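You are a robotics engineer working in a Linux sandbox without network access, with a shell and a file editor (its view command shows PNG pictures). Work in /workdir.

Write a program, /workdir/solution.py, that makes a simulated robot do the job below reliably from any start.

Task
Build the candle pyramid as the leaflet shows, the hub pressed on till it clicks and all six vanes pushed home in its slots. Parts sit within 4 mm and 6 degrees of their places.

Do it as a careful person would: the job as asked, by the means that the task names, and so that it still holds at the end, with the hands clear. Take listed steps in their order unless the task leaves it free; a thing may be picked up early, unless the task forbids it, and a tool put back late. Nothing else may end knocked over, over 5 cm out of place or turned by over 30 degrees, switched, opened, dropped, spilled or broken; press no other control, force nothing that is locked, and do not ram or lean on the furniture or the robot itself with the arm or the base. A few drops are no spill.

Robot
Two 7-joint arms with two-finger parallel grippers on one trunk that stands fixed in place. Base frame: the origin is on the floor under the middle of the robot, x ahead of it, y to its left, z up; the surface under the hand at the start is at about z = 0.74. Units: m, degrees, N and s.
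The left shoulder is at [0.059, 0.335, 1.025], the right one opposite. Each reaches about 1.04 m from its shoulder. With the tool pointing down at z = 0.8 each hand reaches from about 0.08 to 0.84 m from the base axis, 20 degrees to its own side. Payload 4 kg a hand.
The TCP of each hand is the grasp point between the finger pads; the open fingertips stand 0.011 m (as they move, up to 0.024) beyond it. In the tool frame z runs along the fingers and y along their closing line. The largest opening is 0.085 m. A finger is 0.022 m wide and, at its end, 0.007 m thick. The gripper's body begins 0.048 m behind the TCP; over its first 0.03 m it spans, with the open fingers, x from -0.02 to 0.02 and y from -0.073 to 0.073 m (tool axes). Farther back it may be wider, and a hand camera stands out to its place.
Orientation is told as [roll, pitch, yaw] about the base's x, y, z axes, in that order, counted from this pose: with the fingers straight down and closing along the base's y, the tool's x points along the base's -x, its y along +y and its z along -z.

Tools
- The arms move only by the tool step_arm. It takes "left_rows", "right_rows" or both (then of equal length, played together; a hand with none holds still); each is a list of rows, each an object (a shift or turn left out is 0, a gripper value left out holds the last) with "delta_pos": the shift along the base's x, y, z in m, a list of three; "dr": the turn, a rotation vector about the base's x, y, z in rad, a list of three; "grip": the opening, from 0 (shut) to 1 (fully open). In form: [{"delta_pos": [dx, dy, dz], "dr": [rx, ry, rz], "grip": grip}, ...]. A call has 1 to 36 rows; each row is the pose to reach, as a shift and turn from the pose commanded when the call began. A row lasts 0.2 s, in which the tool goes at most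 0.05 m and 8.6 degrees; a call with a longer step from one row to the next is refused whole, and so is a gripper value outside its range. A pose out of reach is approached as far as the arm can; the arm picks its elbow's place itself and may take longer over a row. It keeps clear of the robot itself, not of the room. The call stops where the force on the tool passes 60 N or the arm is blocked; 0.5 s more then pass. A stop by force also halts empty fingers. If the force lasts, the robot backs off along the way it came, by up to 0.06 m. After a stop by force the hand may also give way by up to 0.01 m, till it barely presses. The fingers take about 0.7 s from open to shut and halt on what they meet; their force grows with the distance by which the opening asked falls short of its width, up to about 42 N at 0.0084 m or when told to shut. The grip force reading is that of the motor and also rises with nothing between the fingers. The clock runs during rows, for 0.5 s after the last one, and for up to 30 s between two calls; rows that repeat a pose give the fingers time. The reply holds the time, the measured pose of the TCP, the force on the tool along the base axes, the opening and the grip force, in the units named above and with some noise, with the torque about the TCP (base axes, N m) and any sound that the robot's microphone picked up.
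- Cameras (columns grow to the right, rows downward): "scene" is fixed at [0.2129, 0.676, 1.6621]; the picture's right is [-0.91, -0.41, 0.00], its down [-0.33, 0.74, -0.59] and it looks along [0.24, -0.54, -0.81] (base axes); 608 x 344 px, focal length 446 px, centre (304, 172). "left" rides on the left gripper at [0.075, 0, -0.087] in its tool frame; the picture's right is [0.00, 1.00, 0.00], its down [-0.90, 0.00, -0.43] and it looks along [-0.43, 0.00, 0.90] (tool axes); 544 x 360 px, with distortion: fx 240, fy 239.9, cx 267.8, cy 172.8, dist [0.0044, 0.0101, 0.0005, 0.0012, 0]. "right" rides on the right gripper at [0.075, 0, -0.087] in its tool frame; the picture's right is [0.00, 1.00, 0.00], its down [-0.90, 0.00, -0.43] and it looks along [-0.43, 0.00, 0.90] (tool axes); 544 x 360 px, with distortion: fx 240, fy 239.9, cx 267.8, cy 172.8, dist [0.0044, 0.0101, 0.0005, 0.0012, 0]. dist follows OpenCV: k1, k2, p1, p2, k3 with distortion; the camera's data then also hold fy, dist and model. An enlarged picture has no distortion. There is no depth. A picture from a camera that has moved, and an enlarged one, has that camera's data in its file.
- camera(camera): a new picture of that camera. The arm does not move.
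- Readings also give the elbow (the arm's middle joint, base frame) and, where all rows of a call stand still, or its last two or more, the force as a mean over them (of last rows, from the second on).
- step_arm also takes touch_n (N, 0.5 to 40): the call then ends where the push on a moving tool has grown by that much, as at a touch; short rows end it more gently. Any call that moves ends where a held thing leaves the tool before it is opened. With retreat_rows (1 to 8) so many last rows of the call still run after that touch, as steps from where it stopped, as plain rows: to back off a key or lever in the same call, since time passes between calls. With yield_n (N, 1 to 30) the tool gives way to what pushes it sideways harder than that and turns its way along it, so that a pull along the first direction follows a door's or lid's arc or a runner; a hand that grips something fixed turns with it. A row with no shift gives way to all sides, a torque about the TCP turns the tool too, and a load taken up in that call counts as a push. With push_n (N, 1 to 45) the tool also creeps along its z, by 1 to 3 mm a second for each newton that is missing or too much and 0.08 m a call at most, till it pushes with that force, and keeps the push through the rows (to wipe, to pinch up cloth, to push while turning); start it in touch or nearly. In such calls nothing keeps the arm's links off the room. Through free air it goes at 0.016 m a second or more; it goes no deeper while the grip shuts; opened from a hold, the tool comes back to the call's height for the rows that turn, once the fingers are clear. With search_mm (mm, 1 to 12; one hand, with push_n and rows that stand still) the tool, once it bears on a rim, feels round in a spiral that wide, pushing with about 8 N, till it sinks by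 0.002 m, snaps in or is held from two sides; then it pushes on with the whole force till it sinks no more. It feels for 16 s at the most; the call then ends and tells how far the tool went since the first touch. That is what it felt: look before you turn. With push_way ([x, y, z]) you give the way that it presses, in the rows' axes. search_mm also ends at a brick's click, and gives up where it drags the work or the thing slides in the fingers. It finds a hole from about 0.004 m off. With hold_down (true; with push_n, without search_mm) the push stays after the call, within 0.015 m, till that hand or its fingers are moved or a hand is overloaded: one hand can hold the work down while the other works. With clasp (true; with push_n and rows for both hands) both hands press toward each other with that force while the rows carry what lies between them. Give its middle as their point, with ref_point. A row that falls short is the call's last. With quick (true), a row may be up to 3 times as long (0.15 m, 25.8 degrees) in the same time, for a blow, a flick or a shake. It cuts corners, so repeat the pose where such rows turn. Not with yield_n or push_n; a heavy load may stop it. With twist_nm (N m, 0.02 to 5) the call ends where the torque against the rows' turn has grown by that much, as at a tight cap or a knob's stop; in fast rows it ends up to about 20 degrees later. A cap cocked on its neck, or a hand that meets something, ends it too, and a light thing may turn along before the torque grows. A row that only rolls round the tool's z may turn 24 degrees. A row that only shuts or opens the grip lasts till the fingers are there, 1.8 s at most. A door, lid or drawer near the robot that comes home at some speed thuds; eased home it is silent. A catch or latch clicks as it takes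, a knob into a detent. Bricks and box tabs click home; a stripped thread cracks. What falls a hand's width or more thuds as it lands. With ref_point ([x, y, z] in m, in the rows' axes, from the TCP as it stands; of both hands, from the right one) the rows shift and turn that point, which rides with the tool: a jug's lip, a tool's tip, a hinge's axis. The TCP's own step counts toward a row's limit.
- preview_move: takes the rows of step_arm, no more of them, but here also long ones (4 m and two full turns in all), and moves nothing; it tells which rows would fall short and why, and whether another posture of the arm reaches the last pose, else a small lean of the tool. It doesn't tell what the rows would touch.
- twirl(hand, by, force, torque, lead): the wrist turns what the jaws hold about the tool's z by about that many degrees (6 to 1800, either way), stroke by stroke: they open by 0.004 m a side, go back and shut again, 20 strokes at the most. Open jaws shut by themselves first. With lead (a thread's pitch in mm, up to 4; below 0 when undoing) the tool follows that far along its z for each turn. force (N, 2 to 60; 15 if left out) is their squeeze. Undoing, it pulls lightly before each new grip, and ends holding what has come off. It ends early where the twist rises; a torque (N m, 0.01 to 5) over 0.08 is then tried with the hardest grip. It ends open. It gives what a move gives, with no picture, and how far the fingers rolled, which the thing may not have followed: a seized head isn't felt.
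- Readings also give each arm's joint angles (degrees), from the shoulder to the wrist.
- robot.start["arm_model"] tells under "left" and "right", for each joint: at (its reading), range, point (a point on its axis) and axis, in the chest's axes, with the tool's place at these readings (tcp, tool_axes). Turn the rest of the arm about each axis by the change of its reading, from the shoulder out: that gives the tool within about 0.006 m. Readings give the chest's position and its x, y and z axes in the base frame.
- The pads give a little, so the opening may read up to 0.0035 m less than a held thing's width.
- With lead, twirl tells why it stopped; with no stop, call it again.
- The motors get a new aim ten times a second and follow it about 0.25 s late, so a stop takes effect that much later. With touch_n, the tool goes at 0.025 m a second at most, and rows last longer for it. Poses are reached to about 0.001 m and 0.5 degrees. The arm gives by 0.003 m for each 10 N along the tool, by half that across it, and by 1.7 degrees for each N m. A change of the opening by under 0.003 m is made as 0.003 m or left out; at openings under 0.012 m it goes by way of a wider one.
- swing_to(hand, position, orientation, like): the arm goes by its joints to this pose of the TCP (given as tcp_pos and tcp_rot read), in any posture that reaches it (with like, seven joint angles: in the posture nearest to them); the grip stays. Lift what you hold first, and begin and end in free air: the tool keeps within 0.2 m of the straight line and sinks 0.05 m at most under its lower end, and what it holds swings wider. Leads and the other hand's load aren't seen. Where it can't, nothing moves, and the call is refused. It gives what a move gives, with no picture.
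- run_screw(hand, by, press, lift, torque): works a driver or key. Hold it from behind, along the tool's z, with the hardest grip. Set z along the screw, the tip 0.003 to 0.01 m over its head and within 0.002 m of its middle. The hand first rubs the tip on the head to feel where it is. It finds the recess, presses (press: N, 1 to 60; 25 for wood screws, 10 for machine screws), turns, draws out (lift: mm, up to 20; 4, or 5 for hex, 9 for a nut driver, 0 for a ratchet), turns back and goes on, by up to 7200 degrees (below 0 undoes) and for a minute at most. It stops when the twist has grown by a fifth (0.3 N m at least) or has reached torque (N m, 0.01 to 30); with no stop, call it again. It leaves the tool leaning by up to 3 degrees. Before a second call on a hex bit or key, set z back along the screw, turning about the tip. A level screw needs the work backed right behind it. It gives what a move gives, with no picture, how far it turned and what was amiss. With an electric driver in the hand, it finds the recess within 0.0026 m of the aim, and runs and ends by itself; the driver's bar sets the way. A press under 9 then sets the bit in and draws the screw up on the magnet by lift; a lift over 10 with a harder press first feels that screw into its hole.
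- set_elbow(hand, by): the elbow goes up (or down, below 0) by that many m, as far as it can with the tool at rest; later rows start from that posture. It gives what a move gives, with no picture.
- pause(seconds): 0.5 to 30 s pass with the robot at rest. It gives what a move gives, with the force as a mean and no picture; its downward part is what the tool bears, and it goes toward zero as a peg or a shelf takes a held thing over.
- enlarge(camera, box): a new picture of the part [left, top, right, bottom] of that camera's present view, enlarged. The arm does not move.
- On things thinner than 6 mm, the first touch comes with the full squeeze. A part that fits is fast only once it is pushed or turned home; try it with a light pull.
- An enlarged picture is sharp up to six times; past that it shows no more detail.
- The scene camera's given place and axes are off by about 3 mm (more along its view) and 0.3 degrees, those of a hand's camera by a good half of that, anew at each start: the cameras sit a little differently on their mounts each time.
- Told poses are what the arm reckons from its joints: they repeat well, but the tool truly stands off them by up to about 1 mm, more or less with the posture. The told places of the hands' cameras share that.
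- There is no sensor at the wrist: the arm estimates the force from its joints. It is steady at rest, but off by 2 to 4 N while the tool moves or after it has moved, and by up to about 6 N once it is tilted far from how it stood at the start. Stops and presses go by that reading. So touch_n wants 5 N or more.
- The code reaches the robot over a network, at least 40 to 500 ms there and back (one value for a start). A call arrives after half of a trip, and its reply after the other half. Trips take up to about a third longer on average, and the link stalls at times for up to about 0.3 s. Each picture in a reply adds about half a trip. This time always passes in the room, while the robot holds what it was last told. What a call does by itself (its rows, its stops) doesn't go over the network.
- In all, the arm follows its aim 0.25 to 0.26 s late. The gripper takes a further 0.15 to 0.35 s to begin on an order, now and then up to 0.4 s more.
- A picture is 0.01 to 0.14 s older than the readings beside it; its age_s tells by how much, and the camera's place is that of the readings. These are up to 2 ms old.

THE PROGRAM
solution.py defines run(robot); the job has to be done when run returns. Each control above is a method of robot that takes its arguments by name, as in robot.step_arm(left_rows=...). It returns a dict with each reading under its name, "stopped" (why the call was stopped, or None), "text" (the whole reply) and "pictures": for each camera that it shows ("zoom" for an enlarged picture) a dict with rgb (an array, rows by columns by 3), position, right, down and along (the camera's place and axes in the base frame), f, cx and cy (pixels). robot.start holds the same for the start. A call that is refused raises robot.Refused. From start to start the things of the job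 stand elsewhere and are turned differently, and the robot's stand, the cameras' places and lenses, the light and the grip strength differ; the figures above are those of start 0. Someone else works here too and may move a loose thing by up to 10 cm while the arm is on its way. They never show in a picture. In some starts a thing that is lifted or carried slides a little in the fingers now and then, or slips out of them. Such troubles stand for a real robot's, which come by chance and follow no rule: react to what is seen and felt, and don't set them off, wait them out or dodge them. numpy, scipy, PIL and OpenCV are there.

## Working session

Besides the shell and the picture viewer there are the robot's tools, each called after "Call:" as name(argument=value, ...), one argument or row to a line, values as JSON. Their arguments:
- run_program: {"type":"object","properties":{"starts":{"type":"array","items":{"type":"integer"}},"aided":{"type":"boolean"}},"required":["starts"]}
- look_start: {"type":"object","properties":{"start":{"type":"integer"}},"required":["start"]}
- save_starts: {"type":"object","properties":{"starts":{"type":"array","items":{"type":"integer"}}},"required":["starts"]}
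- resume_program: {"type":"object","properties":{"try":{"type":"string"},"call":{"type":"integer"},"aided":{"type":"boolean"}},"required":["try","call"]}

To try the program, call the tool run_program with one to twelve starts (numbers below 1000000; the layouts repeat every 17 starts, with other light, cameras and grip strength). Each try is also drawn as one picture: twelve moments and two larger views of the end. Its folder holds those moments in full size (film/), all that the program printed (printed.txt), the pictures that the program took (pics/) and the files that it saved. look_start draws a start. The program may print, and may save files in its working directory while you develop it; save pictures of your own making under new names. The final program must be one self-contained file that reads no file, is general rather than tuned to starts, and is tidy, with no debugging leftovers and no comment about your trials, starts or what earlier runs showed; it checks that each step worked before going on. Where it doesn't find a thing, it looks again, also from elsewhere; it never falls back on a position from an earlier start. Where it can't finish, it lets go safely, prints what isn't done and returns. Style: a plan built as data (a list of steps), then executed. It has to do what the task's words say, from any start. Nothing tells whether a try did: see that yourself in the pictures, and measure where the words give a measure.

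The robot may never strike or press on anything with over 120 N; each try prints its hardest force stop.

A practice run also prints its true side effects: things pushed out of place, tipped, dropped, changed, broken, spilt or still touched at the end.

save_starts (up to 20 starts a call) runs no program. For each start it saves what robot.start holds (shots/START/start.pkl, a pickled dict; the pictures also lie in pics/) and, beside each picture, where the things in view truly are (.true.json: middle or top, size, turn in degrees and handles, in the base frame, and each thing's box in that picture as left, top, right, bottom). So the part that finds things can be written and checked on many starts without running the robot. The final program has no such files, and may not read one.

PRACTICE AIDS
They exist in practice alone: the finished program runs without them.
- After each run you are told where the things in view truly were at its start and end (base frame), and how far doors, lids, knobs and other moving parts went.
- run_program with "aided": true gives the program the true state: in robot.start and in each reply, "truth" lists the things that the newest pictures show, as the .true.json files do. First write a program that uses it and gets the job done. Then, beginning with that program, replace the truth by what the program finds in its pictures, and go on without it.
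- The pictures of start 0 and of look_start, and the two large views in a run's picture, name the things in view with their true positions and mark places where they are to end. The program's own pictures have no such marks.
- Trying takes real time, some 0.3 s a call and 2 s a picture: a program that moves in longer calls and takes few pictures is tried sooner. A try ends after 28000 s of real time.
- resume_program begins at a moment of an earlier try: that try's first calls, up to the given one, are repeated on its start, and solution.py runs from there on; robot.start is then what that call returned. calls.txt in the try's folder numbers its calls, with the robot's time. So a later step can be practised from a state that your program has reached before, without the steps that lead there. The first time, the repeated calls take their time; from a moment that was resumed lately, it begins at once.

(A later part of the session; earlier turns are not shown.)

View /workdir/pics/m.png

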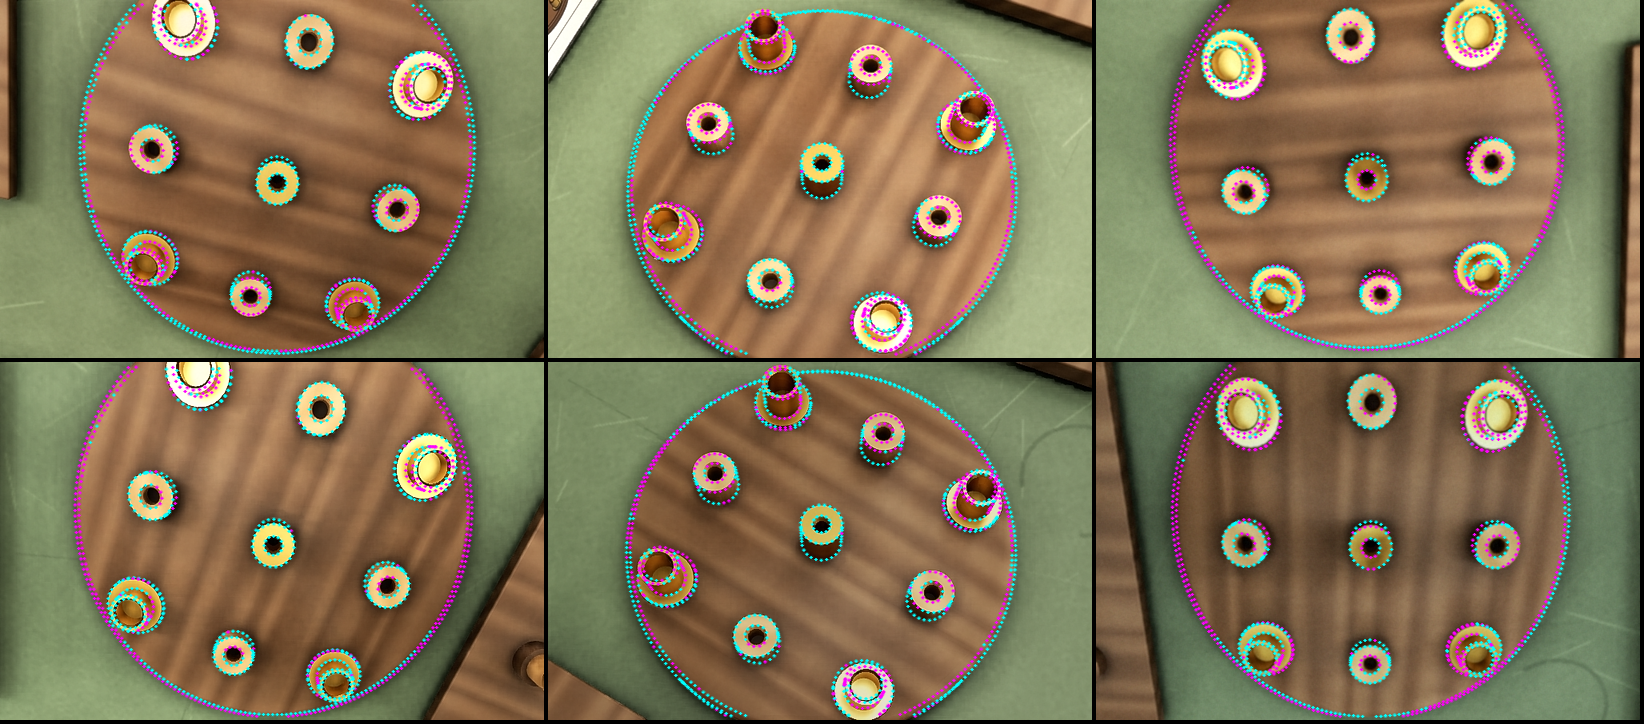

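```bash
cd /workdir && ls -la . src dev runs && cat src/s1_geometry.py
```

```text
.:
total 44
drwxr-xr-x  8 agent agent 4096 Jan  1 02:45 .
drwxr-xr-x 22 root  root  4096 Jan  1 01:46 ..
drwxr-xr-x  2 agent agent 4096 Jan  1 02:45 dev
-rw-r--r--  1 agent agent  519 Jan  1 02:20 mont.py
drwxr-xr-x  2 agent agent 4096 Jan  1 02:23 pics
drwxr-xr-x 16 agent agent 4096 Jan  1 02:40 runs
drwxr-xr-x 19 agent agent 4096 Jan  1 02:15 shots
-rw-r--r--  1 agent agent 3890 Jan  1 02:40 solution.py
drwxr-xr-x  2 agent agent 4096 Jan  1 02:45 src
drwxr-xr-x  3 agent agent 4096 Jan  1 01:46 start0

dev:
total 40
drwxr-xr-x 2 agent agent 4096 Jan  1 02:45 .
drwxr-xr-x 8 agent agent 4096 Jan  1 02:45 ..
-rw-r--r-- 1 agent agent 2119 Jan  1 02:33 base.py
-rw-r--r-- 1 agent agent 3298 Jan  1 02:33 e3.py
-rw-r--r-- 1 agent agent 1771 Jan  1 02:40 e4.py
-rw-r--r-- 1 agent agent 1039 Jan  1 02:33 fake0.py
-rw-r--r-- 1 agent agent 2185 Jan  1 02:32 kin0.py
-rw-r--r-- 1 agent agent 1342 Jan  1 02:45 lib.py
-rw-r--r-- 1 agent agent 2265 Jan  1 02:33 meas.py
-rw-r--r-- 1 agent agent  616 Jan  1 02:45 t1.py

runs:
total 64
drwxr-xr-x 16 agent agent 4096 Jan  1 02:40 .
drwxr-xr-x  8 agent agent 4096 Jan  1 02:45 ..
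drwxr-xr-x  4 agent agent 4096 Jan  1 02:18 002_start6
drwxr-xr-x  4 agent agent 4096 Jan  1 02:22 003_start0
drwxr-xr-x  4 agent agent 4096 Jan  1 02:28 004_start0
drwxr-xr-x  4 agent agent 4096 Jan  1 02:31 005_start2
drwxr-xr-x  4 agent agent 4096 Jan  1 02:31 005_start3
drwxr-xr-x  4 agent agent 4096 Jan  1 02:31 005_start4
drwxr-xr-x  4 agent agent 4096 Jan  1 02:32 005_start6
drwxr-xr-x  4 agent agent 4096 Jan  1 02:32 005_start7
drwxr-xr-x  4 agent agent 4096 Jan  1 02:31 005_start8
drwxr-xr-x  4 agent agent 4096 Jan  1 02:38 006_start0
drwxr-xr-x  4 agent agent 4096 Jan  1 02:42 007_start1
drwxr-xr-x  4 agent agent 4096 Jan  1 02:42 007_start10
drwxr-xr-x  4 agent agent 4096 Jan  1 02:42 007_start5
drwxr-xr-x  4 agent agent 4096 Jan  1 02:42 007_start9

src:
total 44
drwxr-xr-x 2 agent agent  4096 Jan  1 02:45 .
drwxr-xr-x 8 agent agent  4096 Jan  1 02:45 ..
-rw-r--r-- 1 agent agent 13107 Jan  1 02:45 s1_geometry.py
-rw-r--r-- 1 agent agent  4656 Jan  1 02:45 s2_shapes.py
-rw-r--r-- 1 agent agent  9727 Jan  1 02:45 s3_fit.py
"""Builds the candle pyramid in the order of its leaflet.

Every part has a shape model. Parts are found by colour in the pictures of the hand cameras and
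measured by fitting the edges of their models to enlarged pictures. Grasps and arm paths are chosen
against a collision model of all that was seen, and every step is checked by feel and by sight.
Lengths are in metres and angles in degrees, but the shape tables are in millimetres.
"""
import itertools

import cv2
import numpy as np
from scipy.spatial.transform import Rotation

MM = 0.001
TABLE = 0.74
TRAY_TOP = TABLE + 0.015
UP = np.array([0.0, 0.0, 1.0])

cv2.setNumThreads(1)


class Trouble(Exception):
    """Something did not work as it should have."""


# ---------------------------------------------------------------- poses (4 x 4 matrices)

def shift(x=0.0, y=0.0, z=0.0):
    pose = np.eye(4)
    pose[:3, 3] = x, y, z
    return pose


def spin(vector):
    """The turn by a rotation vector in radians."""
    pose = np.eye(4)
    pose[:3, :3] = cv2.Rodrigues(np.array(vector, float))[0]
    return pose


def turn(axis, degrees):
    return spin(np.eye(3)["xyz".index(axis)] * np.radians(degrees))


def inverse(pose):
    back = np.eye(4)
    back[:3, :3] = pose[:3, :3].T
    back[:3, 3] = -pose[:3, :3].T @ pose[:3, 3]
    return back


def carry(pose, points):
    return np.asarray(points, float) @ pose[:3, :3].T + pose[:3, 3]


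def unit(vectors):
    vectors = np.asarray(vectors, float)
    return vectors / np.maximum(np.linalg.norm(vectors, axis=-1, keepdims=True), 1e-12)


def length(vector):
    return float(np.linalg.norm(vector))


def angle(a, b):
    return float(np.degrees(np.arccos(np.clip(unit(a) @ unit(b), -1, 1))))


def heading(vector):
    return float(np.degrees(np.arctan2(vector[1], vector[0])))


def wrapped(degrees, period=360.0):
    return (degrees + period / 2) % period - period / 2


def between(a, b):
    """The shift and the rotation vector, in base axes, that lead from pose a to pose b."""
    return b[:3, 3] - a[:3, 3], Rotation.from_matrix(b[:3, :3] @ a[:3, :3].T).as_rotvec()


def moved(pose, by, rotation=(0, 0, 0)):
    """The pose shifted along the base axes and turned about its own origin."""
    result = pose.copy()
    result[:3, :3] = spin(rotation)[:3, :3] @ pose[:3, :3]
    result[:3, 3] += by
    return result


def blend(a, b, share):
    by, rotation = between(a, b)
    return moved(a, by * share, rotation * share)


def aligned(pose, axis):
    """The pose turned the shortest way so that its z lies along the axis."""
    normal = np.cross(pose[:3, 2], axis)
    return moved(pose, 0.0, unit(normal) * np.radians(angle(pose[:3, 2], axis)))


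def upright(x, y, z, yaw=0.0):
    return shift(x, y, z) @ turn("z", yaw)


FINGERS_DOWN = turn("y", 180)


# ---------------------------------------------------------------- solids

class Lathe:
    """A turned solid about z. The profile lists (z, radius), bores are further circles on it."""

    def __init__(self, colour, profile, at=(0, 0), bores=(), smooth=()):
        self.colour = colour
        self.z, self.r = np.array(profile, float).T * MM
        self.at = np.array([*at, 0.0]) * MM
        self.middle = self.at + [0, 0, (self.z[0] + self.z[-1]) / 2]
        self.reach = float(np.hypot(self.r, self.z - self.middle[2]).max())
        self.outline = np.array([(self.z[0], 0), *zip(self.z, self.r), (self.z[-1], 0)])
        self.run = np.diff(self.outline, axis=0)
        self.normal = unit(self.run[:, ::-1] * [-1, 1])
        bend = np.sum(self.normal[1:] * self.normal[:-1], axis=1)
        self.sharp = (bend < 0.85) & ~np.isin(np.round(self.z / MM, 3), smooth)
        self.bores = np.array(bores, float).reshape(-1, 2) * MM

    def edges(self, eye, spacing):
        """Points and tangents of the rims and of the outline as seen from the eye."""
        ex, ey, ez = eye - self.at
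        away, toward = max(np.hypot(ex, ey), 1e-6), np.arctan2(ey, ex)
        points, tangents = [], []
        for i, (z, r) in enumerate([*zip(self.z, self.r), *self.bores]):
            phi = toward + np.linspace(0, 2 * np.pi, max(12, int(2 * np.pi * r / spacing)), endpoint=False)
            if i < len(self.z):
                facing = [nz * (ez - z) + nr * (away * np.cos(phi - toward) - r) > 0
                          for nz, nr in self.normal[i:i + 2]]
                phi = phi[facing[0] | facing[1] if self.sharp[i] else facing[0] ^ facing[1]]
            points.append(np.c_[r * np.cos(phi), r * np.sin(phi), np.full(len(phi), z)])
            tangents.append(np.c_[-np.sin(phi), np.cos(phi), np.zeros(len(phi))])
        for (z, r), (dz, dr), (nz, nr) in zip(self.outline, self.run, self.normal):
            cosine = (r - nz / nr * (ez - z)) / away if nr > 1e-6 else 2.0
            if abs(cosine) < 1:
                count = max(1, int(np.hypot(dz, dr) / spacing))
                share = (np.arange(count)[:, None] + 0.5) / count
                for phi in toward + np.arccos(cosine) * np.array([-1, 1]):
                    out = np.array([np.cos(phi), np.sin(phi), 0])
                    points.append(out * r + UP * z + share * (out * dr + UP * dz))
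                    tangents.append(np.tile(unit(out * dr + UP * dz), (count, 1)))
        return np.concatenate(points) + self.at, np.concatenate(tangents)

    def hides(self, points, eye, skin):
        """Which of the points the solid hides from the eye."""
        start, ray = points - self.at, eye - points
        rise = np.where(np.abs(ray[:, 2:]) < 1e-9, 1e-9, ray[:, 2:])
        levels = np.clip(self.z, self.z[0] + 2e-4, self.z[-1] - 2e-4)
        nearest = -np.sum(start[:, :2] * ray[:, :2], axis=1) / np.maximum(np.sum(ray[:, :2] ** 2, axis=1), 1e-12)
        share = np.c_[(levels - 1e-4 - start[:, 2:]) / rise, (levels + 1e-4 - start[:, 2:]) / rise, nearest]
        x, y, z = (start[:, k:k + 1] + share * ray[:, k:k + 1] for k in range(3))
        inside = np.hypot(x, y) < np.interp(z, self.z, self.r, left=-1, right=-1) + skin
        return np.any(inside & (share > 0.002) & (share < 1), axis=1)

    def distance(self, points):
        local = points - self.at
        z, r = local[:, 2], np.hypot(local[:, 0], local[:, 1])
        offset = np.c_[z, r][:, None] - self.outline[:-1]
        share = np.clip(np.sum(offset * self.run, axis=2) / np.sum(self.run ** 2, axis=1), 0, 1)
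        gap = np.sqrt(np.sum((offset - share[..., None] * self.run) ** 2, axis=2).min(axis=1))
        return np.where(r < np.interp(z, self.z, self.r, left=-1, right=-1), -gap, gap)

    def surface(self, spacing):
        """Evenly spread points of the surface with their normals."""
        areas = np.hypot(*self.run.T) * (self.outline[1:, 1] + self.outline[:-1, 1]) * np.pi
        count = max(8, int(areas.sum() / spacing ** 2))
        place = np.interp((np.arange(count) + 0.5) / count, np.r_[0, np.cumsum(areas)] / areas.sum(),
                          np.arange(len(self.outline)))
        piece, phi = place.astype(int), np.arange(count) * np.pi * (3 - np.sqrt(5))
        first, last = self.outline[piece, 1], self.outline[piece + 1, 1]
        r = np.sqrt(first ** 2 + (place - piece) * (last ** 2 - first ** 2))
        z = self.outline[piece, 0] + (place - piece) * self.run[piece, 0]
        out = np.c_[np.cos(phi), np.sin(phi), np.zeros(count)]
        return (self.at + out * r[:, None] + UP * z[:, None],
                out * self.normal[piece, 1:] + UP * self.normal[piece, :1])


class Prism:
    """A convex polygon, listed anticlockwise, drawn out between two heights in a frame of its own."""

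    def __init__(self, colour, polygon, heights, frame=np.eye(4)):
        self.colour = colour
        polygon, (low, high) = np.array(polygon, float) * MM, np.array(heights, float) * MM
        n = len(polygon)
        self.corners = carry(frame, np.r_[np.c_[polygon, np.full(n, low)], np.c_[polygon, np.full(n, high)]])
        side = np.roll(polygon, -1, axis=0) - polygon
        self.normal = np.r_[unit(np.c_[side[:, 1], -side[:, 0], np.zeros(n)]), [-UP, UP]] @ frame[:3, :3].T
        self.level = np.sum(self.normal * self.corners[[*range(n), 0, n]], axis=1)
        self.faces = [[i, (i + 1) % n, (i + 1) % n + n, i + n] for i in range(n)]
        self.faces += [list(range(n)), list(range(n, 2 * n))]
        self.lines = [line for i in range(n) for line in (
            (i, (i + 1) % n, i, n), (i + n, (i + 1) % n + n, i, n + 1), (i, i + n, i, (i - 1) % n))]
        self.middle = (self.corners.min(axis=0) + self.corners.max(axis=0)) / 2
        self.reach = float(np.linalg.norm(self.corners - self.middle, axis=1).max())

    def edges(self, eye, spacing):
        facing = self.normal @ eye > self.level
        points, tangents = [np.zeros((0, 3))], [np.zeros((0, 3))]
        for a, b, one, other in self.lines:
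            sharp = self.normal[one] @ self.normal[other] < 0.5
            if facing[one] != facing[other] or (sharp and facing[one]):
                run = self.corners[b] - self.corners[a]
                count = max(1, int(length(run) / spacing))
                points.append(self.corners[a] + (np.arange(count)[:, None] + 0.5) / count * run)
                tangents.append(np.tile(unit(run), (count, 1)))
        return np.concatenate(points), np.concatenate(tangents)

    def hides(self, points, eye, skin):
        room, rate = self.level + skin - points @ self.normal.T, (eye - points) @ self.normal.T
        share = room / np.where(np.abs(rate) < 1e-12, 1e-12, rate)
        enter = np.where(rate < 0, share, 0.002).max(axis=1)
        return np.maximum(enter, 0.002) < np.minimum(np.where(rate >= 0, share, 1).min(axis=1), 1)

    def distance(self, points):
        return (points @ self.normal.T - self.level).max(axis=1)

    def surface(self, spacing):
        points, normals = [], []
        for face, normal in zip(self.faces, self.normal):
            for k in range(1, len(face) - 1):
                a, b, c = self.corners[[face[0], face[k], face[k + 1]]]
                count = int(round(length(np.cross(b - a, c - a)) / 2 / spacing ** 2))
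                out = np.sqrt((np.arange(count)[:, None] + 0.5) / max(count, 1))
                across = (np.arange(count)[:, None] * 0.618 + 0.5) % 1
                points.append(a + out * (b - a + across * (c - b)))
                normals.append(np.tile(normal, (count, 1)))
        return np.concatenate(points), np.concatenate(normals)


def block(colour, x, y, z, frame=np.eye(4)):
    return Prism(colour, [(x[0], y[0]), (x[1], y[0]), (x[1], y[1]), (x[0], y[1])], z, frame)


class Shape:
    """Solids that make up one thing. Marks are flat figures on it that give edges alone."""

    def __init__(self, solids, marks=()):
        self.solids, self.marks = solids, marks
        middles = np.array([solid.middle for solid in solids])
        self.middle = (middles.min(axis=0) + middles.max(axis=0)) / 2
        self.reach = max(length(solid.middle - self.middle) + solid.reach for solid in solids)
        self.samples = {}

    def edges(self, eye, spacing):
        """The points, tangents and colours of the edges that the thing itself leaves in view."""
        found = [(*solid.edges(eye, spacing), solid) for solid in (*self.solids, *self.marks)]
        points, tangents = (np.concatenate([part[k] for part in found]) for k in range(2))
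        colours = np.concatenate([np.full(len(part[0]), part[2].colour, dtype=object) for part in found])
        inward = np.concatenate([np.sign(part[2].middle[2] - part[0][:, 2]) for part in found])
        owner = np.concatenate([np.full(len(part[0]), i) for i, part in enumerate(found)])
        seen = ~self.hides(points, eye, -2e-4)
        for i, solid in enumerate(self.solids if len(self.solids) > 1 else ()):
            check = seen & (owner != i) & (owner < len(self.solids))
            seen[check] = solid.distance(points[check] + 4e-4 * inward[check, None] * UP) > -1e-4
        return points[seen], tangents[seen], colours[seen]

    def hides(self, points, eye, skin):
        hidden, sight = np.zeros(len(points), bool), unit(points - eye)
        for solid in self.solids:
            offset = solid.middle - eye
            near = ~hidden & (offset @ offset - (sight @ offset) ** 2 < (solid.reach + abs(skin)) ** 2)
            if near.any():
                hidden[near] = solid.hides(points[near], eye, skin)
        return hidden

    def distance(self, points):
        return np.min([solid.distance(points) for solid in self.solids], axis=0)

    def surface(self, spacing):
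        """Points, normals and colours of the outer surface."""
        if spacing not in self.samples:
            found = [(*solid.surface(spacing), solid.colour) for solid in self.solids]
            points, normals = (np.concatenate([part[k] for part in found]) for k in range(2))
            colours = np.concatenate([np.full(len(part[0]), part[2], dtype=object) for part in found])
            outer = self.distance(points + 2e-4 * normals) > 0
            self.samples[spacing] = points[outer], normals[outer], colours[outer]
        return self.samples[spacing]
```

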